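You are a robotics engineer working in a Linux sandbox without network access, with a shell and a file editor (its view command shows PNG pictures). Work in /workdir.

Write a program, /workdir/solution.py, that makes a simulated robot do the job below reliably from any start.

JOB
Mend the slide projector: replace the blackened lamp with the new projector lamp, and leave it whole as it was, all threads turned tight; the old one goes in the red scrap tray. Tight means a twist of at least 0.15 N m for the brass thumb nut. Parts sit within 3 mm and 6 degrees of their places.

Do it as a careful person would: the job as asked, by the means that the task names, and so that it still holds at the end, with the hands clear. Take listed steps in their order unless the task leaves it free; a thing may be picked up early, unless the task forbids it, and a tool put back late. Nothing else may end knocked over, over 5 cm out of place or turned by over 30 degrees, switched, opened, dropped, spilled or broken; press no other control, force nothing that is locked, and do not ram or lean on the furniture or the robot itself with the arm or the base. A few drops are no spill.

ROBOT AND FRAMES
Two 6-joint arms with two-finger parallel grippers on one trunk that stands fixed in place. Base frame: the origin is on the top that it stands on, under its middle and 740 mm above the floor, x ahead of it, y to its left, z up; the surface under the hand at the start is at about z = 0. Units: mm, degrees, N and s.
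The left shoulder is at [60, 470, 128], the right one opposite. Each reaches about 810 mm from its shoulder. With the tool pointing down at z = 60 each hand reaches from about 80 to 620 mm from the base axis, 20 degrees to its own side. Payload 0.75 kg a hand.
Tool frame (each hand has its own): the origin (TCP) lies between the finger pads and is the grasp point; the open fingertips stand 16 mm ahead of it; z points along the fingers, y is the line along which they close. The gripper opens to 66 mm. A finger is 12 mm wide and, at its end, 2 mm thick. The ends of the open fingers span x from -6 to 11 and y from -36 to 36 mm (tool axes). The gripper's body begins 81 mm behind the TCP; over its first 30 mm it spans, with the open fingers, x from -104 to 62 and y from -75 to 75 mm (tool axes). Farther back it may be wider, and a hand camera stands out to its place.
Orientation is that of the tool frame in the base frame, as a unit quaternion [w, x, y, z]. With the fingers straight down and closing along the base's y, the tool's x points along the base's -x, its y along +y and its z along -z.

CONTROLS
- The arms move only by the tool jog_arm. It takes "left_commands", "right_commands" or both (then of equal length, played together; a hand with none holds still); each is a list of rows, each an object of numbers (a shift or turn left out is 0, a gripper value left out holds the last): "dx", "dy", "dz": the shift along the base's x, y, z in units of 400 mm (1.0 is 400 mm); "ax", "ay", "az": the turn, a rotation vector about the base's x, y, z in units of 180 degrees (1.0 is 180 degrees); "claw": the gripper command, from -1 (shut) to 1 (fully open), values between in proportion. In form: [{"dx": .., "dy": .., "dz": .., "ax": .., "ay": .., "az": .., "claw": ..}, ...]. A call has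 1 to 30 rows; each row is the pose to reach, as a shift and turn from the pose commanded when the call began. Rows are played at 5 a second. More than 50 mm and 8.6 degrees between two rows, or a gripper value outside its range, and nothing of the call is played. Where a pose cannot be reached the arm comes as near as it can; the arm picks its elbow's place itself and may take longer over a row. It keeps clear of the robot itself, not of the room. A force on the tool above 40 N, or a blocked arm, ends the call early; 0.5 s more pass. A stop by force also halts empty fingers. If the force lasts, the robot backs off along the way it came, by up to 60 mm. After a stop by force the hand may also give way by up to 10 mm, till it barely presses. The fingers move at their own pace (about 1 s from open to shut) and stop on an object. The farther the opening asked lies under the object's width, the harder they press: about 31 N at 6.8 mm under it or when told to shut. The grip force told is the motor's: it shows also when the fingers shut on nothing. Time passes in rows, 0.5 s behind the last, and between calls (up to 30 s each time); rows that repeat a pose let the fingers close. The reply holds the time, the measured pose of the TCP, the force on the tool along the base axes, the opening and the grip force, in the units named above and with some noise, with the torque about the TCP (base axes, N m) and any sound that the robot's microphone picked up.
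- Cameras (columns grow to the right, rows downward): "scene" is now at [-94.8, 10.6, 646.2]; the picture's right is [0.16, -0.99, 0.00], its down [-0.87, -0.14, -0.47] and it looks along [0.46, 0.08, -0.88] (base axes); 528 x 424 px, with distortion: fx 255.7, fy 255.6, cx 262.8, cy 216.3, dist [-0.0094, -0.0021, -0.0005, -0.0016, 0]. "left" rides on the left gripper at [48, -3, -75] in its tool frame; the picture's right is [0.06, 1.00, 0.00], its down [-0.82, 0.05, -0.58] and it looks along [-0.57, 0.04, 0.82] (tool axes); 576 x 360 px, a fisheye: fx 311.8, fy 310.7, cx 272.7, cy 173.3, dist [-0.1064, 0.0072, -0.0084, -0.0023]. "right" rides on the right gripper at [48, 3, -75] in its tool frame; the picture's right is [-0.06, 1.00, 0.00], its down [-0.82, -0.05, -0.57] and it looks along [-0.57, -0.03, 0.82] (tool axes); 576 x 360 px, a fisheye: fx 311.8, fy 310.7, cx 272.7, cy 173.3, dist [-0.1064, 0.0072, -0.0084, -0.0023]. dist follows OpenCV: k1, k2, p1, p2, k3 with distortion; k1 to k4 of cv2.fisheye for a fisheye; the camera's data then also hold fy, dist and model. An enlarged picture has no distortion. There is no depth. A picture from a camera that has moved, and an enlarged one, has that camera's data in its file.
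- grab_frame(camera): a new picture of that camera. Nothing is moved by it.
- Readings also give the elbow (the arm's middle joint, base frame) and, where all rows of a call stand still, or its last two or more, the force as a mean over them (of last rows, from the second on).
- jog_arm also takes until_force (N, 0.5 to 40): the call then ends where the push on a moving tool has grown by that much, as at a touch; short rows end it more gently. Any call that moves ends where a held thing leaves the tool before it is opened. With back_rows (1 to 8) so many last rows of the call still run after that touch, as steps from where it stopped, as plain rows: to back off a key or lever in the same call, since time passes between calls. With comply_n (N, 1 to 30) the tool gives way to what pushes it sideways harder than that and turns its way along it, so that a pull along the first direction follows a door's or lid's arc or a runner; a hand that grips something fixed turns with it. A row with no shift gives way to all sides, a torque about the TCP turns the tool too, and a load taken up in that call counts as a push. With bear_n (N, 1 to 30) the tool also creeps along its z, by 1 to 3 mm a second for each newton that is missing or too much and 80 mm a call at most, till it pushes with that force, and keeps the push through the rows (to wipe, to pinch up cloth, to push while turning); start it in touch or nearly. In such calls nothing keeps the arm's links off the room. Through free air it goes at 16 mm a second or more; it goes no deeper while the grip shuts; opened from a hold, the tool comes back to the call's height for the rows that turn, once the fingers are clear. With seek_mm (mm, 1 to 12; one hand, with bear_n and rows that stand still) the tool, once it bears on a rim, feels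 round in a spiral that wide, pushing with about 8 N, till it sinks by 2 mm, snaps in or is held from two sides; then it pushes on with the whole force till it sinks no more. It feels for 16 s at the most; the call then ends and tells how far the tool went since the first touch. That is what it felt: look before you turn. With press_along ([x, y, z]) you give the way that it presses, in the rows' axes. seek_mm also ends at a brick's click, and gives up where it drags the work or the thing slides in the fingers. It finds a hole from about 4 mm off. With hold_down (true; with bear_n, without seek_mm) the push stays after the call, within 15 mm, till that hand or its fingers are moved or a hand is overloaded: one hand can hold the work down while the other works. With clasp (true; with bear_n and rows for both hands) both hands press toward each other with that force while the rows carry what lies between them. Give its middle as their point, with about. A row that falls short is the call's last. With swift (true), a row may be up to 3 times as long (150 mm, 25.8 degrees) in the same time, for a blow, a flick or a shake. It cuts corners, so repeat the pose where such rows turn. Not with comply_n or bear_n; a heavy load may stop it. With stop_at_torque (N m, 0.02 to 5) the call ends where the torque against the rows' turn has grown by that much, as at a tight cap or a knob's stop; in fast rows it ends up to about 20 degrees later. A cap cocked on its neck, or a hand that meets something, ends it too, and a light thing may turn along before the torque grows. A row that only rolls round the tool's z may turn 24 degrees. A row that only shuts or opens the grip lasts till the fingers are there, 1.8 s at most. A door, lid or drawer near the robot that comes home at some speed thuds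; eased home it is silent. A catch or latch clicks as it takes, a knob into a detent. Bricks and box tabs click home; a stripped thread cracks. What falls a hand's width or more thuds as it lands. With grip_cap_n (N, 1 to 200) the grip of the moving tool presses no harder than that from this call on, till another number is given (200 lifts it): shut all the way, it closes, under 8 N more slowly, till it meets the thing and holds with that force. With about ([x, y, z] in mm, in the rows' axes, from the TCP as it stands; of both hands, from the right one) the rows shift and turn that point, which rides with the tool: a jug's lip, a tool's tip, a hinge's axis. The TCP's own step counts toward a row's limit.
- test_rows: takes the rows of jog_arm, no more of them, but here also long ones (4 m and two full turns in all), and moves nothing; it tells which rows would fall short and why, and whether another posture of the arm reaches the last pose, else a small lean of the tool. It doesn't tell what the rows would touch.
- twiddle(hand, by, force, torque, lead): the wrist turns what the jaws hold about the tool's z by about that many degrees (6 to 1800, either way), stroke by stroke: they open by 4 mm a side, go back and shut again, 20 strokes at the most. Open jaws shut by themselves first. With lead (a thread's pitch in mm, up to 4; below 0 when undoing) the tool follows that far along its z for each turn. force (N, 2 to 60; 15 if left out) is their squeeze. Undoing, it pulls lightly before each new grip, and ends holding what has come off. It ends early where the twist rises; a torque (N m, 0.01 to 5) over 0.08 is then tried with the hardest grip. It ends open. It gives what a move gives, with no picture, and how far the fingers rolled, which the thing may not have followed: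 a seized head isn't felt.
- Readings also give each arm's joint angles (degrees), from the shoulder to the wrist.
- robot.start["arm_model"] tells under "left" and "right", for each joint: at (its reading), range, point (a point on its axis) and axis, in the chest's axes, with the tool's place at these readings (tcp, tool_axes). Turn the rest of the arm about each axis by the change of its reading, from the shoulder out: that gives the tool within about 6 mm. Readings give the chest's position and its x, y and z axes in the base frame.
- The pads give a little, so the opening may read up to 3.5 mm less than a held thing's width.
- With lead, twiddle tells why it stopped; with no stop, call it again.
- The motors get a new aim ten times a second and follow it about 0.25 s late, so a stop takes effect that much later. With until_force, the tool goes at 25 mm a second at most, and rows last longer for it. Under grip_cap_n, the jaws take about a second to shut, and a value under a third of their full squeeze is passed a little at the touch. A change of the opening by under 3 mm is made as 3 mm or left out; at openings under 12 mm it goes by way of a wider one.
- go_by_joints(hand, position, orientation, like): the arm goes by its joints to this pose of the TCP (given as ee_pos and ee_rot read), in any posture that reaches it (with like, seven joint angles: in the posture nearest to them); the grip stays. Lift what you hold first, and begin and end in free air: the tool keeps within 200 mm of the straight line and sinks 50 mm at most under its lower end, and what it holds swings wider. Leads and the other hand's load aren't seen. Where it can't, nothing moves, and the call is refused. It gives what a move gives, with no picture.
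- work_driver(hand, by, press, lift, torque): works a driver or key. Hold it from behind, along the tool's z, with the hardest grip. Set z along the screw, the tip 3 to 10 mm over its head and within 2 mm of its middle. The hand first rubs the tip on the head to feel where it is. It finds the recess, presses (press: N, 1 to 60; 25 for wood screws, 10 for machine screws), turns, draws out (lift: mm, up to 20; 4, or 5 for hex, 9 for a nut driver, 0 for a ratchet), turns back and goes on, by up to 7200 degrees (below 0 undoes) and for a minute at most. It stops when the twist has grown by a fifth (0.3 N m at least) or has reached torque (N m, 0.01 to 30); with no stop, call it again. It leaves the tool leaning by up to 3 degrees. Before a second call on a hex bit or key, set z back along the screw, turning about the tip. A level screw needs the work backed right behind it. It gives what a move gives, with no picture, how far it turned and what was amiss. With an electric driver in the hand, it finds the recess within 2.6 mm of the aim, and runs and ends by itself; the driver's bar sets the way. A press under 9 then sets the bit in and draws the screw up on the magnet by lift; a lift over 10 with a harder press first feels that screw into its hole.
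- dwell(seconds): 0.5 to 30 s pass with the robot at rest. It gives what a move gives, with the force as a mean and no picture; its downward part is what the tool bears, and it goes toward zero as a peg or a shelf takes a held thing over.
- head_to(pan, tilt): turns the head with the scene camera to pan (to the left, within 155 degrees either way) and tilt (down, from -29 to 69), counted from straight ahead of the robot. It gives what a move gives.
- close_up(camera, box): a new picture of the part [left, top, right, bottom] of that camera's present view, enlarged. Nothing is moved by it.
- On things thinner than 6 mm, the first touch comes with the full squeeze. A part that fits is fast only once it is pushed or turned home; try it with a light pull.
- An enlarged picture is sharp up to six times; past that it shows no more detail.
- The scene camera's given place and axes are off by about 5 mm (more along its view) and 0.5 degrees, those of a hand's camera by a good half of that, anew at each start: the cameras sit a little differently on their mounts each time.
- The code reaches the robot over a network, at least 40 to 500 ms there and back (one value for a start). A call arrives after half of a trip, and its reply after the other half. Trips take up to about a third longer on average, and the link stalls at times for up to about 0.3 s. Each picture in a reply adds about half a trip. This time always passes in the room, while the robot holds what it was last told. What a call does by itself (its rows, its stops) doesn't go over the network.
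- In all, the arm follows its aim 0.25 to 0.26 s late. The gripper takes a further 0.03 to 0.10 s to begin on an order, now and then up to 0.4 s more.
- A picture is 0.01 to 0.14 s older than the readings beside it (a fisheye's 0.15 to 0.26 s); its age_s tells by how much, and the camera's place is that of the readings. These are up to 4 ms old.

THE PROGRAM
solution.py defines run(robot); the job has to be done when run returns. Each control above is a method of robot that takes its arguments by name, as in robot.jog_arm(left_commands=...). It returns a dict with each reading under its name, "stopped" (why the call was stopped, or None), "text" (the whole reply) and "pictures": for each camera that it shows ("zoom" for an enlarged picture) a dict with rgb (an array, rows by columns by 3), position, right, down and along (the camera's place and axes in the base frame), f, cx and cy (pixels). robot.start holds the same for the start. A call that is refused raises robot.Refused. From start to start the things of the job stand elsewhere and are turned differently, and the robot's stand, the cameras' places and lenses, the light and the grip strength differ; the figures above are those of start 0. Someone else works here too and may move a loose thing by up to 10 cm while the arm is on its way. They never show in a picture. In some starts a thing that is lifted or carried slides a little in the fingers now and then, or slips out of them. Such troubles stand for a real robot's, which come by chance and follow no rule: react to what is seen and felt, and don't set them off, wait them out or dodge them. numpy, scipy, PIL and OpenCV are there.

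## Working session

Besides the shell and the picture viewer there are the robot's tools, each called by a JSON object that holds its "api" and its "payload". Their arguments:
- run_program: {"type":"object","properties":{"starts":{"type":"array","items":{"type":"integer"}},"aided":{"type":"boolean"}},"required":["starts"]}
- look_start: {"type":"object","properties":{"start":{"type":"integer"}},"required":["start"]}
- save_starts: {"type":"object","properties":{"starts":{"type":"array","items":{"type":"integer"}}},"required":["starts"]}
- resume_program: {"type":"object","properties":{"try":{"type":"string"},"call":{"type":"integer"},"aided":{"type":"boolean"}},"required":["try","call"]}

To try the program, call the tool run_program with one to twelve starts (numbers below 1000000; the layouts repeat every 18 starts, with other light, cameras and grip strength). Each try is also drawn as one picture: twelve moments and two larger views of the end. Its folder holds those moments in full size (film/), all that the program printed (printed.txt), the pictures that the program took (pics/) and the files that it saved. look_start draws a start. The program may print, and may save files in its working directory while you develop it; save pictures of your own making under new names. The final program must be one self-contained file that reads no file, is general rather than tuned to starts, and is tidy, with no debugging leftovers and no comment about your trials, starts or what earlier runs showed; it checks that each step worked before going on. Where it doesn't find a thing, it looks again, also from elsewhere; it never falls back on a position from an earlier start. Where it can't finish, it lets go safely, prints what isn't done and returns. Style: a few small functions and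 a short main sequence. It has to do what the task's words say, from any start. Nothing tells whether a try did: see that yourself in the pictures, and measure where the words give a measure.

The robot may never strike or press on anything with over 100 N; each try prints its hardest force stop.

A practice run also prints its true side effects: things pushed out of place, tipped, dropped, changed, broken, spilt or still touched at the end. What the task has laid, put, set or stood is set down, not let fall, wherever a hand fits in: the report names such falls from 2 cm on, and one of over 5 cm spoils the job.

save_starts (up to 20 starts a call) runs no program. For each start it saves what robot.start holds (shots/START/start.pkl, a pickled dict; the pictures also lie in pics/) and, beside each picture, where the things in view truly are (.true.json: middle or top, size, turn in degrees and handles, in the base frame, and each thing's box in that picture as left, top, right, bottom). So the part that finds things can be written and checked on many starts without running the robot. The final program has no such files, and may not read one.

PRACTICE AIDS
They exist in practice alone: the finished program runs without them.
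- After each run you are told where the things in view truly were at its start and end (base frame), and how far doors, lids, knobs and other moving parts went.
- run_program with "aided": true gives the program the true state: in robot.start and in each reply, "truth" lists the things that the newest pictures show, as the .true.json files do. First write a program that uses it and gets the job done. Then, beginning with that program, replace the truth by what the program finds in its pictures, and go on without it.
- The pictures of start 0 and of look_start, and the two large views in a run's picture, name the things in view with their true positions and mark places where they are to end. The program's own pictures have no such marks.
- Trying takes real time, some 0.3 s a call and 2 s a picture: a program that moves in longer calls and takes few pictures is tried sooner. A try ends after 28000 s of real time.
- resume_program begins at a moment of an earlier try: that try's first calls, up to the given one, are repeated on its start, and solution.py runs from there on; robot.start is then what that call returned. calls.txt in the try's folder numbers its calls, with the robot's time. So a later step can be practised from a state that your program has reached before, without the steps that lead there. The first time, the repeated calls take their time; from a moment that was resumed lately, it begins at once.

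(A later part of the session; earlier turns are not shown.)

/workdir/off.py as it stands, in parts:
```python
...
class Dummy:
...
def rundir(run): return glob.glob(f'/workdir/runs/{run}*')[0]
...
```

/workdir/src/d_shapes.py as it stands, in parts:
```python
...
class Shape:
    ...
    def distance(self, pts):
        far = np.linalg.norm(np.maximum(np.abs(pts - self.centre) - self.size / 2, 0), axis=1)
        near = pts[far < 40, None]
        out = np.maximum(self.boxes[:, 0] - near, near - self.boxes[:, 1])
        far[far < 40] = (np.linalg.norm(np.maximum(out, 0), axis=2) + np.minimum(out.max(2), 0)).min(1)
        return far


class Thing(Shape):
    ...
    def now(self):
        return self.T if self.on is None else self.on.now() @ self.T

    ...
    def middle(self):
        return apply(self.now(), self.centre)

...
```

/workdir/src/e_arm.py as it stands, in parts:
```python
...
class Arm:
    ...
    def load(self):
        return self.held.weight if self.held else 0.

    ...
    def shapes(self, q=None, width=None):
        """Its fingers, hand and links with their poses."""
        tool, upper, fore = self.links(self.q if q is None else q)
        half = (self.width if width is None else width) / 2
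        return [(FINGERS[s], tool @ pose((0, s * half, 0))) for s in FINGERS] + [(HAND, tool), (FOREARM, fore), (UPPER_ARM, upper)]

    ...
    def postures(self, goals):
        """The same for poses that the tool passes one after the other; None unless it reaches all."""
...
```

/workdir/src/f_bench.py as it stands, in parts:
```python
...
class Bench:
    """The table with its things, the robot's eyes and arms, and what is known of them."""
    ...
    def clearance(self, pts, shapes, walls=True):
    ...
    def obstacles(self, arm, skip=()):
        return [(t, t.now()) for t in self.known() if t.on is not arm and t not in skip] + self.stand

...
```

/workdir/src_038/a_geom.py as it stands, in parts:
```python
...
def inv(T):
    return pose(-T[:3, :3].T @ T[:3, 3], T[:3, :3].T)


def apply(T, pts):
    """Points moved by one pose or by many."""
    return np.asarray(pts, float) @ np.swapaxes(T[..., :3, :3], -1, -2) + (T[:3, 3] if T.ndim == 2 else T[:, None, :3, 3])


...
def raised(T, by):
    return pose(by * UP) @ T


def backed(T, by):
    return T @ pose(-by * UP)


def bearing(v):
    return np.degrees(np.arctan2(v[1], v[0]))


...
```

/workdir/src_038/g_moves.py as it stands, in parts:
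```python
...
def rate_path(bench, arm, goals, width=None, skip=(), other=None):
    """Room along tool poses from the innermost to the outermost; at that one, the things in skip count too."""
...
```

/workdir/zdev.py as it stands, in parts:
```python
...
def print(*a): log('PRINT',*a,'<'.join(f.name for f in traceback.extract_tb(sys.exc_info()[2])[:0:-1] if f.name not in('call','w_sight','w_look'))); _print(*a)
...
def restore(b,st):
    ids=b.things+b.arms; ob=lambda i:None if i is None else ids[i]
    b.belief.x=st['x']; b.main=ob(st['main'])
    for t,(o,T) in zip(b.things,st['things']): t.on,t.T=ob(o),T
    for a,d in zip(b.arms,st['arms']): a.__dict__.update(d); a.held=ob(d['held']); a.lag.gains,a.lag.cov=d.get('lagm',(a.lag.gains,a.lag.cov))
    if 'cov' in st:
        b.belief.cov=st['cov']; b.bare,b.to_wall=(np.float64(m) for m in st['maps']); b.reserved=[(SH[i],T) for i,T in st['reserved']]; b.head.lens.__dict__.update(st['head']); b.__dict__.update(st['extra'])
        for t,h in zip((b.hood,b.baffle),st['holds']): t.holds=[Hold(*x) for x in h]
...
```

```bash
cd /workdir && cat > /tmp/t3.py <<'EOF'
import sys; sys.path.insert(0,'/workdir')
from off import *
st=pickle.load(open(rundir('041_start200039')+'/states.pkl','rb'))
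b=Bench(Dummy(st[9][1]['start'])); restore(b,st[9][1]); t=b.baffle; arm=b.main
print(t.middle(),b.hood.middle(),arm.chain.range.T)
for h in t.holds+t.odd_holds:
    tool=t.now()@h.T
    qs=arm.postures([backed(tool,d) for d in (0,26,60)])
    r=rate_path(b,arm,[backed(tool,d) for d in (0,26,60)],h.width+14,[t],[]); 
    q=min(arm.chain.postures(tool),key=lambda q:abs(q[3]),default=None)
    print(round(bearing(h.T[:,1])),h.T[:2,2].round(1),r and round(r[0],1),arm.postures([tool,raised(tool,30)]) is not None,None if q is None else q.round())
    if qs is not None:
        for (s,T) in arm.shapes(qs[0],h.width+14):
            pts=apply(T,s.skin); print('    ',[ (getattr(o,'name','stand'),round(o.distance(apply(inv(A),pts)).min())) for o,A in b.obstacles(arm,[t]) if o.distance(apply(inv(A),pts)).min()<15],round(b.clearance(pts,[]).min()),end='')
        print()
EOF
python3 /tmp/t3.py;  awk '/STEP 7/,/STEP 8/' runs/041_start200050/log.txt | cut -c1-170 | grep 'PRINT\|grasp\|let_go<\|hand_over\|-> new' | head -60
```

```text
[237.01 479.69   8.69] [298.55 359.87  75.17] [[-175. -104.    2. -175. -105. -175.]
 [ 175.   70.  178.  175.  126.  175.]]
90 [0. 0.] -12.1 True [ -3. -17. 153.  -1.  45. 150.]
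     [] 106     [] 152     [('stand', -5)] 73     [] 94     [] 59
-90 [0. 0.] -5.4 True [ -2. -17. 152.  -1.  45. -30.]
     [] 147     [] 109     [('hood', 2)] 54     [] 96     [] 62
90 [0.2 0. ] -11.2 True [  3.  -9. 146.  -6.  55. 160.]
     [] 109     [] 135     [('hood', -4)] 78     [] 82     [] 88
-90 [-0.2  0. ] -4.4 True [-11. -24. 159.  12.  37. -48.]
     [] 149     [] 100     [('hood', 12), ('stand', 3)] 62     [] 86     [] 39
90 [-0.2  0. ] -33.2 True [-13. -25. 160.  12.  37. 131.]
     [] 97     [] 146     [('stand', -26)] 48     [] 85     [] 38
-90 [ 0.2 -0. ] -15.6 True [  3.  -8. 145.  -6.  55. -20.]
     [] 130     [] 105     [('hood', -9)] 28     [] 78     [] 91
90 [0.6 0. ] -47.5 True [ 10.  12. 130. -12.  77. 169.]
     [] 78     [('hood', 4)] 103     [('hood', -40)] 0     [('hood', 4)] 0     [] 100
-90 [-0.6  0. ] None False None
90 [-0.6  0. ] None False None
-90 [ 0.6 -0. ] -48.4 True [ 11.  13. 130. -11.  77. -11.]
     [('hood', 2)] 100     [] 74     [('hood', -41)] 0     [('hood', 1)] 0     [] 101
180 [0.  0.6] -12.0 True [ -28.    8.  137.   22.   72. -159.]
     [] 60     [] 84     [] 0     [] 0     [] 64
0 [-0.  -0.6] -33.4 True [ 44.  -9. 159. -48.  55. 144.]
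     [('hood', -5)] 130     [('stand', -1)] 136     [('hood', -24), ('scrap tray', 10), ('stand', -25)] 115     [('stand', 5)] 133     [] 81
180 [-0.  -0.6] -34.5 True [ 46.  -8. 159. -48.  55. -35.]
     [('stand', -3)] 134     [('hood', -3)] 132     [('hood', -25), ('old lamp', -5), ('scrap tray', 1), ('stand', -26)] 116     [('stand', 6)] 137     [] 84
0 [0.  0.6] -12.0 True [-29.   9. 136.  22.  72.  20.]
     [] 82     [] 56     [] 0     [] 0     [] 64
   -> new lamp [ 105.5 -277.1   24. ] axis [0.97 0.23 0.01] yaw -52 err [-2.5 -2.9  0. ] tilt [90]
   -> new lamp [ 105.3 -276.5   24.1] axis [0.97 0.23 0.  ] yaw 83 err [-2.3 -3.5 -0.1] tilt [90]
453.2 r jaws<grasp<grip B[  79.9 -283.    30.5] ln[0.1 1.4] j6 108 lag[-1.   0.4  0.3  0.3] F[0.8, 1.1, 4.4] Mz-0.04 w27.7/26.0  
454.0 r jaws<grasp<grip B[  79.8 -283.1   30.5] ln[0.1 1.4] j6 108 lag[-0.9  0.5  0.3  0.3] F[0.6, 0.8, 3.9] Mz-0.05 w27.7/25.9  
   -> new lamp [ 105.  -276.    53.7] axis [0.97 0.24 0.  ] yaw 94 inhand [ 8.9  0.1 18.9] [ 1.   -0.01  0.  ] err [-2.  -4.  -0.7] tilt [90]
   -> new lamp [378.4   0.3  63.9] axis [-0.83  0.56  0.  ] yaw -154 inhand [ 8.7  0.1 18.8] [ 1.   -0.01 -0.  ] err [-1.4  0.7 -0.9] tilt [90]
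476.6 r jaws<let_go<put B[402.9 -15.5  23.8] ln[0.4 0.7] j6 -90 lag[0.8 2.6 6.2 0.4] F[0.1, -0.4, 0.0] Mz-0.03 w41.7/0.1  
478.4 r go<let_go<put B[403.  -15.9  62. ] ln[0.4 0.6] j6 -89 lag[ 1.9  5.2 28.2  0.1] F[-0.7, 0.3, -3.5] Mz0.0 w41.7/0.0  
   -> new lamp [375.   -8.5  17.2] axis [-0.83  0.55  0.01] yaw -150 err [-1.   0.5 -1.2] tilt [90]
   -> new lamp [375.4  -9.6  14.1] axis [-0.83  0.56  0.01] yaw 159 err [-1.4  1.6  1.9] tilt [90]
   -> new lamp [375.8  -9.   13.2] axis [-0.83  0.56 -0.  ] yaw -123 err [-1.8  1.   2.8] tilt [90]
500.3 l jaws<grasp<grip B[360.5  -0.9  23.7] ln[21.3 -3.9] j6 -142 lag[ 3.7 -2.5  9.   0.3] F[-3.1, 5.3, 1.9] Mz-0.09 w30.5/26.1  
501.1 l jaws<grasp<grip B[360.6  -0.8  23.7] ln[21.3 -3.9] j6 -142 lag[ 3.6 -2.6  9.   0.3] F[-2.4, 5.5, 1.5] Mz-0.09 w30.5/25.7  
   -> new lamp [374.6  -8.1  43. ] axis [-0.83  0.55  0.  ] yaw 58 inhand [ 5.   0.1 51.5] [ 0.94 -0.   -0.35] err [-1.6  0.1  1. ] tilt [90]
   -> new lamp [382.4  20.4  61.9] axis [-0.99  0.16  0.01] yaw 172 inhand [ 5.   0.1 51.5] [ 0.94 -0.   -0.35] err [-1.4  0.6  1.1] tilt [90]
532.2 l jaws<let_go<put B[364.7  20.7  23.5] ln[20.  -3.9] j6 -119 lag[ 0.4 -2.1  5.5 -0.1] F[0.6, -1.5, -0.2] Mz0.03 w44.5/0.0  
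533.8 l go<let_go<put B[350.3  23.7  59.3] ln[20.1 -3.8] j6 -119 lag[-0.1 -4.1 21.2 -0.8] F[2.5, -4.7, -1.9] Mz0.03 w44.5/0.1  
   -> new lamp [381.3  15.2  15.5] axis [-0.98  0.17  0.01] yaw -155 err [-2.3 -3.2  0.5] tilt [90]
   -> new lamp [379.6   9.6  15.1] axis [-0.98  0.18  0.02] yaw 164 err [-0.6  1.4  0.9] tilt [90]
   -> new lamp [380.7   9.4  15.5] axis [-0.98  0.18  0.01] yaw 102 err [-1.7  1.6  0.5] tilt [90]
551.6 l jaws<grasp<grip B[368.6   9.1  23.5] ln[18.9 -2.4] j6 59 lag[ 4.4 -2.3  9.8  0.2] F[-1.8, 3.9, 0.7] Mz0.07 w30.5/25.8  
552.4 l jaws<grasp<grip B[368.6   9.2  23.5] ln[18.8 -2.4] j6 59 lag[ 4.4 -2.4  9.8  0.2] F[-2.3, 2.6, 0.5] Mz0.03 w30.5/25.4  
   -> new lamp [379.7   6.9  44.9] axis [-0.98  0.17  0.02] yaw 102 inhand [ 7.8  0.1 52.2] [ 0.94  0.02 -0.34] err [-1.7  1.1  0.1] tilt [90]
   -> new lamp [380.5   1.   61.6] axis [-0.98  0.18 -0.  ] yaw 37 inhand [ 7.9  0.  52.2] [ 0.94  0.02 -0.34] err [-1.5  1.   0.4] tilt [91]
575.1 l jaws<let_go<put B[370.    1.   23.3] ln[19.1 -5.2] j6 59 lag[ 2.1 -1.   6.2  0.2] F[0.7, -0.5, 0.7] Mz-0.01 w44.5/0.0  
576.7 l go<let_go<put B[357.2   3.9  61.7] ln[19.3 -5.2] j6 59 lag[-1.1 -3.5 20.6 -0.5] F[4.3, -7.5, -2.1] Mz-0.01 w44.5/0.1  
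   -> new lamp [380.3  -1.3  15.3] axis [-0.98  0.18  0.01] yaw 132 err [-1.3  1.3  0.7] tilt [90]
   -> new lamp [380.6  -1.9  16.6] axis [-0.98  0.18  0.01] yaw 175 err [-1.6  1.9 -0.6] tilt [90]
   -> new lamp [380.8  -1.8  15.3] axis [-0.98  0.18  0.01] yaw 107 err [-1.8  1.8  0.7] tilt [90]
590.2 l jaws<grasp<grip B[368.3   1.3  24.8] ln[19.  -2.4] j6 59 lag[ 4.8 -3.5 21.2  0.2] F[2.9, -7.2, -0.1] Mz-0.07 w30.2/26.1  
591.2 l jaws<grasp<grip B[368.3   1.5  24.9] ln[19.  -2.4] j6 59 lag[ 4.8 -3.7 21.1  0.2] F[3.4, -5.2, 0.7] Mz0.02 w30.2/25.3  
   -> new lamp [381.   -0.8  44.4] axis [-0.98  0.18  0.01] yaw 121 inhand [ 6.6 -0.2 52.8] [ 0.94 -0.01 -0.34] err [-1.   0.8  0.6] tilt [90]
   -> new lamp [381.6  -0.1  63.1] axis [-0.98  0.18 -0.  ] yaw -26 inhand [ 6.7 -0.2 52.8] [ 0.94 -0.01 -0.34] err [-1.6  1.1  0.9] tilt [91]
610.5 l jaws<let_go<put B[369.4   1.   24.6] ln[19.8 -3.5] j6 60 lag[-0.9 -2.9  6.  -0.1] F[2.5, -3.6, 1.1] Mz-0.02 w44.2/0.1  
612.1 l go<let_go<put B[355.2   2.6  63.6] ln[19.9 -3.6] j6 60 lag[-0.2 -3.1 20.4 -0.5] F[4.3, -7.6, -0.9] Mz0.05 w44.2/0.1  
   -> new lamp [380.8  -0.9  15.4] axis [-0.98  0.18  0.01] yaw 105 err [-1.8  0.9  0.6] tilt [90]
   -> new lamp [380.8  -1.2  14.2] axis [-0.98  0.18  0.  ] yaw 97 err [-1.8  1.2  1.8] tilt [90]
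   -> new lamp [380.8  -1.5  15.2] axis [-0.98  0.18  0.01] yaw 115 err [-1.8  1.5  0.8] tilt [90]
629.9 l jaws<grasp<grip B[377.8  -0.9  25.6] ln[18.6 -3.1] j6 58 lag[ 3.8 -0.6  7.6  0.1] F[-2.0, 2.3, 2.8] Mz0.07 w30.2/25.8  
630.7 l jaws<grasp<grip B[377.7  -0.6  25.6] ln[18.6 -3.1] j6 58 lag[ 3.9 -0.9  7.6  0.1] F[-1.9, 2.8, 1.8] Mz0.06 w30.2/26.3  
   -> new lamp [382.3  -0.2  44.3] axis [-0.98  0.18  0.01] yaw 114 inhand [ 5.3 -0.1 44. ] [ 0.94 -0.   -0.34] err [-1.3  1.2  0.7] tilt [90]
636.9 l swing<swing<hand_over B[369.5  27.3 166.9] ln[19.4 -1.3] j6 56 lag F[0.0, 0.3, -3.3] Mz-0.02 w30.2/26.3  
639.2 l swing<swing<hand_over B[267.1  10.  300.4] ln[ -9.  -22.7] j6 128 lag F[6.2, -7.9, 4.4] Mz-0.09 w30.2/25.5  
  FIT77 l look<hand_over<fetch 0.90 n326 0.0s  | new lamp 0.95 [ 0.   0.  -0.1  0.  -0.   0.1]
   -> new lamp [264.9   4.3 291.2] axis [-0.28 -0.65  0.71] yaw -112 inhand [ 5.4 -0.1 43.9] [ 0.94 -0.   -0.34] err [-0.9  0.7 -0.2] tilt [45]
640.4 r jaws<grip<hand_over B[ 279.3 -470.6  340.3] ln[4.5 1.5] j6 0 lag[ 0.  -0.   3.3  0.1] F[0.2, -0.7, 0.1] Mz-0.02 w45.6/0.0  
   -> new lamp [265.    4.5 291.6] axis [-0.28 -0.66  0.7 ] yaw -113 inhand [ 5.8 -0.1 43.8] [ 0.94  0.01 -0.33] err [-2.   1.5 -1.6] tilt [45]
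643.6 r jaws<grip<hand_over B[239.6 -55.9 368.4] ln[16.3 38.1] j6 -1 lag[-0.9  0.9 10.3 -0. ] F[-1.5, -4.8, -3.1] Mz0.05 w45.6/0.1  
   -> new lamp [265.5   4.7 289.9] axis [-0.29 -0.66  0.69] yaw -113 inhand [ 4.9 -0.4 45.3] [ 0.95  0.01 -0.32] err [-2.5  1.3  0.1] tilt [45]
651.8 r jaws<grasp<grip B[255.6 -17.5 317.1] ln[16.5 38. ] j6 -2 lag[-1.7  0.3  4.7  0.1] F[0.6, 0.9, 3.6] Mz-0.2 w30.5/25.9  
652.6 r jaws<grasp<grip B[255.6 -17.3 317. ] ln[16.5 38. ] j6 -2 lag[-1.7  0.1  4.8  0.1] F[0.1, 0.4, 4.7] Mz-0.09 w30.5/26.0  
653.6 l jaws<hand_over<fetch B[265.7  11.8 300.6] ln[ -9.2 -22.7] j6 129 lag[-3.2  2.2 17.  -0.4] F[-0.7, 1.8, -2.7] Mz0.08 w44.2/0.1  
655.3 l go<hand_over<fetch B[271.4  29.1 338.7] ln[ -9.7 -22.5] j6 131 lag[1.3 1.3 9.4 0.4] F[-5.4, 7.4, -5.7] Mz-0.05 w44.2/0.1  
  FIT80 r look<hand_over<fetch 0.91 n296 0.0s  | new lamp 0.94 [-0.4  0.6 -1.4 -0.8  1.1  0.2]
   -> new lamp [264.    4.3 289.4] axis [-0.27 -0.65  0.71] yaw -9 inhand [ 0.3 -0.2 62.7] [ 0.02  0.01 -1.  ] err [-2.   2.7 -0.4] tilt [45]
PRINT Trouble: the new lamp does not get into the hand fetch<put_on
   -> new lamp [156.1 -15.2 227.7] axis [0. 0. 1.] yaw -48 inhand [ 0.3 -0.1 63.1] [ 0.02  0.02 -1.  ] err [-2.1  2.2 -1.7] tilt [0]
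686.2 r jaws<let_go<seat P[  0.8   1.8 115.1] ln[0.5 1.1] j6 -59 lag[-0.1  0.2  3.8 -0.1] F[0.8, 0.6, 1.0] Mz0.04 w44.5/0.1  
687.8 r go<let_go<seat P[  1.9   0.8 153.5] ln[0.7 1. ] j6 -59 lag[-1.3  3.2 20.9  0.1] F[-0.2, -0.7, -3.3] Mz-0.03 w44.5/0.1  
```

```bash
cd /workdir && wc -l src/*.py && cat src/h_handle.py
```

```text
  142 src/a_geom.py
  321 src/b_fit.py
   59 src/c_kin.py
  189 src/d_shapes.py
  313 src/e_arm.py
  226 src/f_bench.py
  182 src/g_moves.py
  471 src/h_handle.py
  115 src/i_main.py
 2018 total


# ---------------------------------------------------------------- taking and putting

GAP = 14        # how much wider than a thing the jaws open
CLEAR = 186     # the height at which a part is clear of the projector's posts


def turned(holds, angles):
    """The holds on a round thing, turned about its axis."""
    return [Hold(spin(2, a) @ hold.T, hold.width) for hold in holds for a in angles]


def by_top(thing):
    """Whether a thing is held along its axis."""
    return thing.T[2, 2] < -0.8


def square(thing):
    """Count a held round thing's turn anew, so that it is held as by the first of its holds."""
    if not thing.period:
        tool, hold = inv(thing.T), (thing.holds if by_top(thing) else thing.side_holds)[0].T
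        axis = 1 if by_top(thing) else 2
        thing.T = thing.T @ spin(2, bearing(tool[:, axis]) - bearing(hold[:, axis]))


def best_hold(bench, arm, thing, holds, lift, at=None, other=None):
    """The first hold with room, and the postures at it and 26 and 60 mm before it."""
    def rate(hold):
        tool = (thing.now() if at is None else at) @ hold.T
        if arm.postures([tool, raised(tool, lift)]) is not None:
            return rate_path(bench, arm, [backed(tool, d) for d in (0, 26, 60)], hold.width + GAP, [thing], other)
    return choose(holds, rate, 'take the ' + thing.name, 0 if thing.on or thing.upright() else 4)


def suited(thing, holds, turns):
    """Holds on a round thing on the table: at all these turns if it stands, from above if it lies."""
    if thing.period or thing.on:
        return holds
    up = thing.now()[2]
    return turned(holds, turns if abs(up[2]) > 0.8 else bearing(-up) + np.array([0, 10, -10]))


def usual_holds(thing):
    return suited(thing, thing.holds if thing.upright() else thing.side_holds, (0, 45, -45))


def odd_holds(thing):
    return suited(thing, thing.odd_holds, range(0, 360, 30))


def measure(bench, arm, thing, doubt):
    """Tells whether the hand's camera sees the thing about where it is thought to be."""
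    if thing.on is bench.projector:
        bench.sight(arm, thing)
        return True
    if thing is bench.new and bench.board.T is not None and norm(bench.board.middle() - thing.middle()) < 90:
        bench.look(arm, bench.board, doubt)
    return bench.look(arm, thing, doubt) > SURE


def grip(bench, arm, thing, holds_for, lift):
    """Come up to a thing, looking at it on the way, and close the jaws on it."""
    far = 2
    for _ in range(6):
        hold, qs = best_hold(bench, arm, thing, holds_for(thing), lift)
        before = thing.now()
        arm.jaws(hold.width + GAP)
        reach(bench, arm, backed(before @ hold.T, (0, 26, 60)[far]), qs[far])
        if not measure(bench, arm, thing, 7. if far == 2 else 2.):
            if thing.on is not None:
                raise Trouble('the %s is not to be seen' % thing.name)
            find(bench, thing, arm)
            far = 2
        elif far == 1 and norm(thing.middle() - apply(before, thing.centre)) < 5:
            break
        else:
            far = 1 if norm(thing.middle() - apply(before, thing.centre)) < 25 else 2
    else:
        raise Trouble('the %s does not keep still' % thing.name)
    tool = thing.now() @ hold.T
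    arm.settle(backed(tool, 26), 1.)
    short = arm.feel(tool, tool[:3, 2], 4, step=9)
    if short > 7:
        raise Trouble('the fingers met something at the ' + thing.name)
    arm.settle(backed(tool, (short + 1) * (short > 2)), 1., tries=2)
    arm.grasp(thing, hold.width)
    square(thing)


def pick(bench, arm, thing, holds_for=usual_holds):
    lift = CLEAR - thing.seat[2, 3] if thing.on is bench.projector else 30
    grip(bench, arm, thing, holds_for, lift)
    lift_out(bench, arm, lift)


def lift_out(bench, arm, lift):
    tool = arm.now()
    arm.go(raised(tool, 9), 3)
    arm.settle(raised(tool, 9), 1., tries=3)
    arm.go(raised(tool, lift), 8)
    if arm.now()[2, 3] < tool[2, 3] + lift - 8:
        raise Trouble('the %s does not come free' % arm.held.name)
    bench.look(arm, arm.held, 1.)


def let_go(arm, onto):
    thing = arm.release(onto)
    arm.jaws(arm.span + GAP)
    arm.go(backed(arm.now(), 40), 12)
    return thing


def best_place(bench, arm, thing, in_hand, places):
    """The first place with room, and the postures at it and over it."""
    def rate(place):
        tool = place @ inv(in_hand)
        down = rate_path(bench, arm, [tool, raised(tool, 45)], skip=[thing], width=arm.span if arm.held else 32)
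        if down and down[0] > -4:
            away = rate_path(bench, arm, [tool, backed(tool, 60)], (arm.span if arm.held else 32) + GAP, [thing])
            return away and (min(down[0], away[0]), down[1])
    return choose(places, rate, 'put the %s down' % thing.name)


def put(bench, arm, places, beyond=16):
    """Set what the arm holds down at the first of the places that has room."""
    thing = arm.held
    place, qs = best_place(bench, arm, thing, thing.T, places)
    swing(bench, arm, qs[-1])
    bench.look(arm, thing, 1.)
    tool = place @ inv(thing.T)
    arm.go(raised(tool, 14), 10)
    arm.adapt()
    arm.feel(tool, -UP, 3, beyond)
    arm.go(raised(arm.now(), -0.5))
    let_go(arm, None)
    if not thing.upright():
        thing.T = thing.resting(thing.middle(), bearing(thing.T[:, 2]), thing.rests[-1])


def check(bench, arm, thing, doubt):
    """Measure a thing on the table; search for it if it is not about where it should be."""
    if bench.look(arm, thing, doubt) < SURE:
        find(bench, thing, arm)


def look_over(bench, arm, thing):
    rest(bench, bench.other(arm))
    peer(bench, arm, thing.middle(), 230)
    check(bench, arm, thing, 8.)


def leaning(lamp, in_hand, lean, turn=270):
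    """The pose of a lamp that touches the level 0, its top raised by that angle and the jaws level."""
    T = spin(1, 90 - lean) @ spin(2, turn - bearing(in_hand[1]))
    return raised(T, -apply(T, lamp.corners)[:, 2].min())


def laid(bench, thing):
    """How a held thing can be left on the table."""
    if thing in (bench.old, bench.new) and by_top(thing):
        return leaning(thing, thing.T, 33)
    return thing.rests[0 if thing.T[2, 2] < -0.5 else -1]


def next_arm(bench, thing):
    """The arm that should take a thing from the table."""
    if thing is bench.old:
        return nearest_arm(bench, bench.tray.middle())
    return bench.other(bench.main) if thing is bench.new else bench.main


def takeable(bench, thing, place):
    """Whether the next arm could take a held thing in a usual way if it were left at that place."""
    arm, in_hand = thing.on, thing.T
    arm.held, thing.on, thing.T = None, None, place
    able = can_take(bench, next_arm(bench, thing), thing)
    arm.held, thing.on, thing.T = thing, arm, in_hand
    return able


def parking(bench, arm, near, others=()):
    """Poses for the held thing on the bare table, clear of everything, the nearest first; the others must reach them too."""
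    thing, lie = arm.held, laid(bench, arm.held)
    cells = np.argwhere(bench.bare[::2, ::2] > np.sort(thing.size)[1] / 2 + 8) * 2 * CELL + CORNER
    out = np.array([np.linalg.norm(cells - a.chain.shoulder[:2], axis=1) for a in (arm, *others)])
    cost = np.linalg.norm(cells - near[:2], axis=1) + 3 * np.maximum(out.max(0) - 440, 0) + 3 * np.maximum(240 - out[0], 0)
    shapes = bench.obstacles(arm) + bench.reserved
    cost += 4 * np.maximum(np.sort(thing.size)[1] / 2 + 60 - bench.clearance(np.c_[cells, np.full(len(cells), 5)], shapes), 0)
    yaw = bearing(thing.now()[:, 1]) - 90 - bearing(thing.middle() - arm.chain.shoulder) if lie[2, 2] > 0.9 else 90
    for cell in cells[np.argsort(cost)][np.sort(cost) < 900]:
        for turn in (0, 45, -45, 90, -90, 135, -135, 180):
            place = thing.resting(cell, yaw + turn + bearing(cell - arm.chain.shoulder[:2]), lie)
            room = bench.clearance(apply(place, thing.skin), shapes).min()
            if room < 8:
                break
            if room > 22 and (by_top(thing) and not others or takeable(bench, thing, place)):
                yield place


def park(bench, arm, shared=False):
    """Set the held thing down near the projector or, if shared, where both arms reach it."""
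    thing = arm.held
    put(bench, arm, parking(bench, arm, np.array([300, 0]), bench.arms) if shared else parking(bench, arm, bench.projector.now()[:3, 3]))
    check(bench, arm, thing, 4.)


def hand_over(bench, giver, holds):
    """Pass a round thing to the other arm; one holds it by its top, the other by its side. Tells whether there was a way."""
    thing, taker = giver.held, bench.other(giver)
    top_turns, side_turns = np.array([0, 180, 90, -90, 45, -45, 135, -135]) - 70, (0, 25, -25)
    upper, turns, holds = (giver, top_turns, turned(holds, side_turns)) if by_top(thing) else (taker, side_turns, turned(holds, top_turns))

    def rate(at):
        for turn in turns:
            tool = at @ spin(2, turn) @ inv(thing.T)
            mine = rate_path(bench, giver, [backed(tool, 40), tool], other=[])
            if mine and mine[0] > 10:
                try:
                    hold, qs = best_hold(bench, taker, thing, holds, 0, at, giver.shapes(mine[1][-1]))
                except Trouble:
                    continue
                return bench.room(giver, mine[1], giver.span + GAP, [thing], taker.shapes(qs[0], hold.width)), mine[1]

    spots = [np.array(p, float) for p in product((260, 330, 190), (0, 70, -70), (290, 340))]
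    meetings = [flat(*p, bearing(upper.chain.shoulder - p)) @ spin(1, lean) @ pose(-50 * UP) for lean in (45, 30, 60) for p in spots]
    rest(bench, taker)
    try:
        at, qs = choose(meetings, rate, 'pass the %s on' % thing.name)
    except Trouble:
        return False
    swing(bench, giver, qs[-1])
    bench.look(giver, thing, 1.)
    thing.T = thing.T @ spin(2, bearing((inv(thing.now()) @ at)[:, 0]))
    grip(bench, taker, thing, lambda _: holds, 0)
    giver.held = None
    giver.jaws(giver.span + GAP)
    giver.go(backed(giver.now(), 45), 12)
    rest(bench, giver)
    bench.look(taker, thing, 1.)
    return True


def can_take(bench, arm, thing, holds_for=usual_holds):
    try:
        return best_hold(bench, arm, thing, holds_for(thing), 30, other=[])
    except Trouble:
        return None


def pick_up(bench, thing):
    """Take a thing from the table: with the right arm for it, else with the other. If neither can, look at it again."""
    arm = next_arm(bench, thing)
    for holds_for, taker in product((usual_holds, odd_holds), (arm, bench.other(arm))):
        if can_take(bench, taker, thing, holds_for):
            rest(bench, bench.other(taker))
            return pick(bench, taker, thing, holds_for)
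    look_over(bench, nearest_arm(bench, thing.middle()), thing)


def fetch(bench, thing):
    """Get a thing from the table into the main arm's hand, held by its top. The lamp is passed on; others are stood up first."""
    main, helper = bench.main, bench.other(bench.main)
    for _ in range(10):
        if thing.on is main and by_top(thing):
            return
        if thing.on is None:
            pick_up(bench, thing)
        elif thing is not bench.new:
            park(bench, thing.on, shared=thing.on is helper)
        elif thing.on is main or apply(inv(thing.T), TIPS)[2] > 49 or not hand_over(bench, helper, thing.holds[:1]):
            park(bench, thing.on, shared=True)
    raise Trouble('the %s does not get into the hand' % thing.name)


def tray_places(bench, lamp, in_hand, leans):
    """Poses of a lamp that leans on the tray's floor at one of these angles."""
    for lean, yaw, turn in product(leans, sorted(range(0, 360, 15), key=lambda a: abs(wrap(a, 180))), (90, 270)):
        yield bench.tray.now() @ spin(2, yaw) @ pose((-40, 0, 3)) @ leaning(lamp, in_hand, lean, turn)


LEANS = (25, 33, 41)


def reserve(bench):
    """Keep the room free that the hands will need at the tray and at the new lamp."""
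    arm, in_hand, qs = bench.main, inv(bench.old.holds[0].T), []
    with suppress(Trouble):
        qs.append((arm, best_place(bench, arm, bench.old, in_hand, tray_places(bench, bench.old, in_hand, LEANS))[1]))
    qs += [(arm, taken[1]) for arm in bench.arms for taken in [can_take(bench, arm, bench.new)] if taken]
    bench.reserved = [shape for arm, some in qs for q in some[::len(some) - 1] for shape in arm.shapes(q)[:4]]


def scrap(bench, arm):
    """Lay the held lamp in the tray, leaning if it is held by its top, and look where it comes to rest."""
    lamp, tray = arm.held, bench.tray
    look_over(bench, arm, tray)
    put(bench, arm, tray_places(bench, lamp, lamp.T, LEANS if by_top(lamp) else (0,)), 6)
    look_over(bench, arm, tray)
    check(bench, arm, lamp, 14.)


def in_tray(bench, thing):
    return thing.on is None and np.all(np.abs(apply(inv(bench.tray.now()), thing.middle())) < (55, 40, 40))


# ---------------------------------------------------------------- fitting parts

def seat_pose(bench, part, turn, height=0.):
    """The tool's pose when the part in its hand is so high over its seat."""
    return raised(bench.projector.now(), height) @ part.seat @ spin(2, turn) @ inv(part.T)


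def work_in(bench, arm, goal):
    """Feel down to goal; if the held part catches, slide it to and fro under a light push. Tells whether it got there."""
    short = arm.feel(goal, -UP, 3.5, 2, 3)
    for way in (0, 180, 90, 270, 45, 225, 135, 315):
        if short < 1.5:
            break
        arm.go(pose(3 * (bench.projector.now() @ spin(2, way))[:3, 0]) @ raised(goal, short - 3.5), 1.2)
        short = arm.now()[2, 3] - goal[2, 3]
    return short < 1.5


def lower_in(bench, arm, turns):
    """Bring the held part over its seat, and down through all that it must fit. Returns its turn."""
    part = arm.held
    heights = np.linspace(0, CLEAR - part.seat[2, 3], 3)
    turn, qs = choose(turns, lambda a: rate_path(bench, arm, [seat_pose(bench, part, a, h) for h in heights], None, [part]),
                      'fit the ' + part.name)
    swing(bench, arm, qs[-1])
    bench.look(arm, part, 1.)
    for mouth in part.mouths:
        for _ in range(3):
            arm.go(seat_pose(bench, part, turn, mouth + 6), 6)
            arm.adapt()
            bench.sight(arm)
            arm.settle(seat_pose(bench, part, turn, mouth + 3), 0.7, part.T[:3, 3])
            if work_in(bench, arm, seat_pose(bench, part, turn, mouth - 4)):
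                break
        else:
            raise Trouble('the %s does not go in' % part.name)
    return turn


def snap_in(arm):
    for _ in range(12):
        if arm.snapped:
            return
        arm.press(2.5)
    raise Trouble('the lamp does not snap in')


def seat(bench, arm):
    part = arm.held
    jaws = bearing(part.T[1])
    turn = lower_in(bench, arm, [0] if part.period else [bearing(hold.T[:, 1]) - jaws for hold in part.holds[:4]])
    arm.go(seat_pose(bench, part, turn, 5), 5)
    if part is bench.hood:
        work_in(bench, arm, seat_pose(bench, part, turn, 0.5))
    arm.feel(seat_pose(bench, part, turn), -UP, 4, 6)
    if part is bench.new:
        snap_in(arm)
    arm.go(raised(arm.now(), -0.5))
    let_go(arm, bench.projector)
    if part is bench.new:
        part.T = part.seat


def misfit(bench, arm, part):
    """By the camera: how far a part is off its seat, in mm and degrees."""
    bench.sight(arm, part)
    off = gap(part.seat, part.T)
    far = (apply(part.T, part.centre) - apply(part.seat, part.centre)) * (0.6, 0.6, 0.3 if part is bench.new else 1)
    return norm(far), norm(off[3:] * (1, 1, part.period > 0))


# ---------------------------------------------------------------- thumb nuts

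NUT_GAP = 33        # the jaws' opening over a nut; the hood's handle is near
TIGHT = 0.15        # N m


def strokes(bench, arm, nut):
    """The ends of the widest turn that the wrist has room for over a nut, as turns of the nut's hold."""
    tool = bench.projector.now() @ nut.seat
    hold, q = choose(nut.holds, lambda h: (lambda q: None if q is None else (0, q))(arm.posture(tool @ h.T)), 'turn a nut')
    angles = np.arange(-160, 161, 10)
    rooms = bench.rooms(arm, [np.r_[q[:5], a] for a in angles], NUT_GAP, [nut, bench.hood])
    label, _ = ndimage.label(rooms > np.clip(rooms.max() - 2, -5, 0))
    run = angles[label == 1 + np.argmax(np.bincount(label, minlength=2)[1:])]
    if len(run) < 7:
        raise Trouble('there is no room to turn a nut')
    return [Hold(hold.T @ spin(2, q[5] - a), hold.width) for a in run[[0, -1]]], float(run[-1] - run[0])


def onto_nut(bench, arm, nut, hold):
    arm.jaws(NUT_GAP)
    above = backed(nut.now() @ hold.T, 30)
    reach(bench, arm, above, arm.posture(above))
    bench.sight(arm, nut)
    nut.T = raised(nut.seat, max(nut.T[2, 3] - nut.seat[2, 3], 0))
    tool = nut.now() @ hold.T
    arm.settle(backed(tool, 22), 1.)
    if arm.feel(tool, -UP, 4, step=8) > 3:
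        raise Trouble('the fingers met something at a nut')


def spin_nut(arm, nut, by, **options):
    """Shut the jaws on a nut and turn it, following its thread of 1 mm. Tells whether a twist stopped the turn."""
    start = arm.q[5]
    stopped = arm.roll(by, by / 360, 0, **options)
    if arm.width < 15:
        lose(nut)
    nut.T = raised(nut.seat, max(nut.T[2, 3] - nut.seat[2, 3] + (arm.q[5] - start) / 360, 0))
    return stopped


def unscrew(bench, arm, nut):
    (hold, _), sweep = strokes(bench, arm, nut)
    onto_nut(bench, arm, nut, hold)
    for _ in range(int(14 * 360 / sweep)):
        arm.settle(nut.now() @ hold.T, 1., (0, 0, 0), 3)
        spin_nut(arm, nut, -sweep, grip_cap_n=nut.squeeze)
        if nut.T[2, 3] > nut.seat[2, 3] + 6:
            tool, aim = arm.now(), arm.aim
            arm.go(raised(tool, 4))
            if arm.now()[2, 3] > tool[2, 3] + 2:
                nut.T = raised(nut.T, arm.now()[2, 3] - tool[2, 3])
                arm.grasp(nut, hold.width)
                square(nut)
                return lift_out(bench, arm, 25)
            arm.rows([gap(arm.aim, aim)])
        arm.roll(sweep, 0, NUT_GAP)
    raise Trouble('a thumb nut does not come off')


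def screw_on(bench, arm, nut):
    (_, hold), sweep = strokes(bench, arm, nut)
    if nut.on is arm:
        turn = lower_in(bench, arm, [bearing(hold.T[:, 1]) - bearing(nut.T[1])])
        arm.feel(seat_pose(bench, nut, turn), -UP, 2, 0, 1.5)
        arm.release(bench.projector)
    else:
        onto_nut(bench, arm, nut, hold)
    start, down, twists = arm.q[5], False, np.zeros(0)
    for _ in range(int(14 * 360 / sweep) + 6):
        if down:
            twists = np.r_[twists, tighten(arm, min(sweep, 90))]
            if twists[-1] > 1.75 * TIGHT or np.sum(twists > 1.2 * TIGHT) > 2:
                return arm.go(backed(arm.now(), 35), 12)
            down = twists[-1] > 0.6 * TIGHT
        else:
            down = spin_nut(arm, nut, sweep, grip_cap_n=12, stop_at_torque=0.06)
        arm.roll(arm.q[5] - start, 0, NUT_GAP)
        arm.settle(nut.now() @ hold.T, 1., (0, 0, 0), 3)
    raise Trouble('a thumb nut does not get tight')


def tighten(arm, most, step=5):
    """With the hardest grip, turn on till the nut is well tight or the fingers slip. Returns the twist, less the wrist's friction."""
    idle = np.mean([arm.twist(step) for _ in range(3)])
    arm.jaws(0, grip_cap_n=200)
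    arm.jaws(0)
    felt, start = [0, 0], arm.now()
    for _ in range(int(most / step) - 3):
        felt.append(arm.twist(step) - idle)
        if np.mean(felt[-3:]) > 1.85 * TIGHT or norm(gap(start, arm.now())[:2]) > 3:
            break
    arm.jaws(NUT_GAP)
    return np.convolve(felt, np.ones(3) / 3).max()
```

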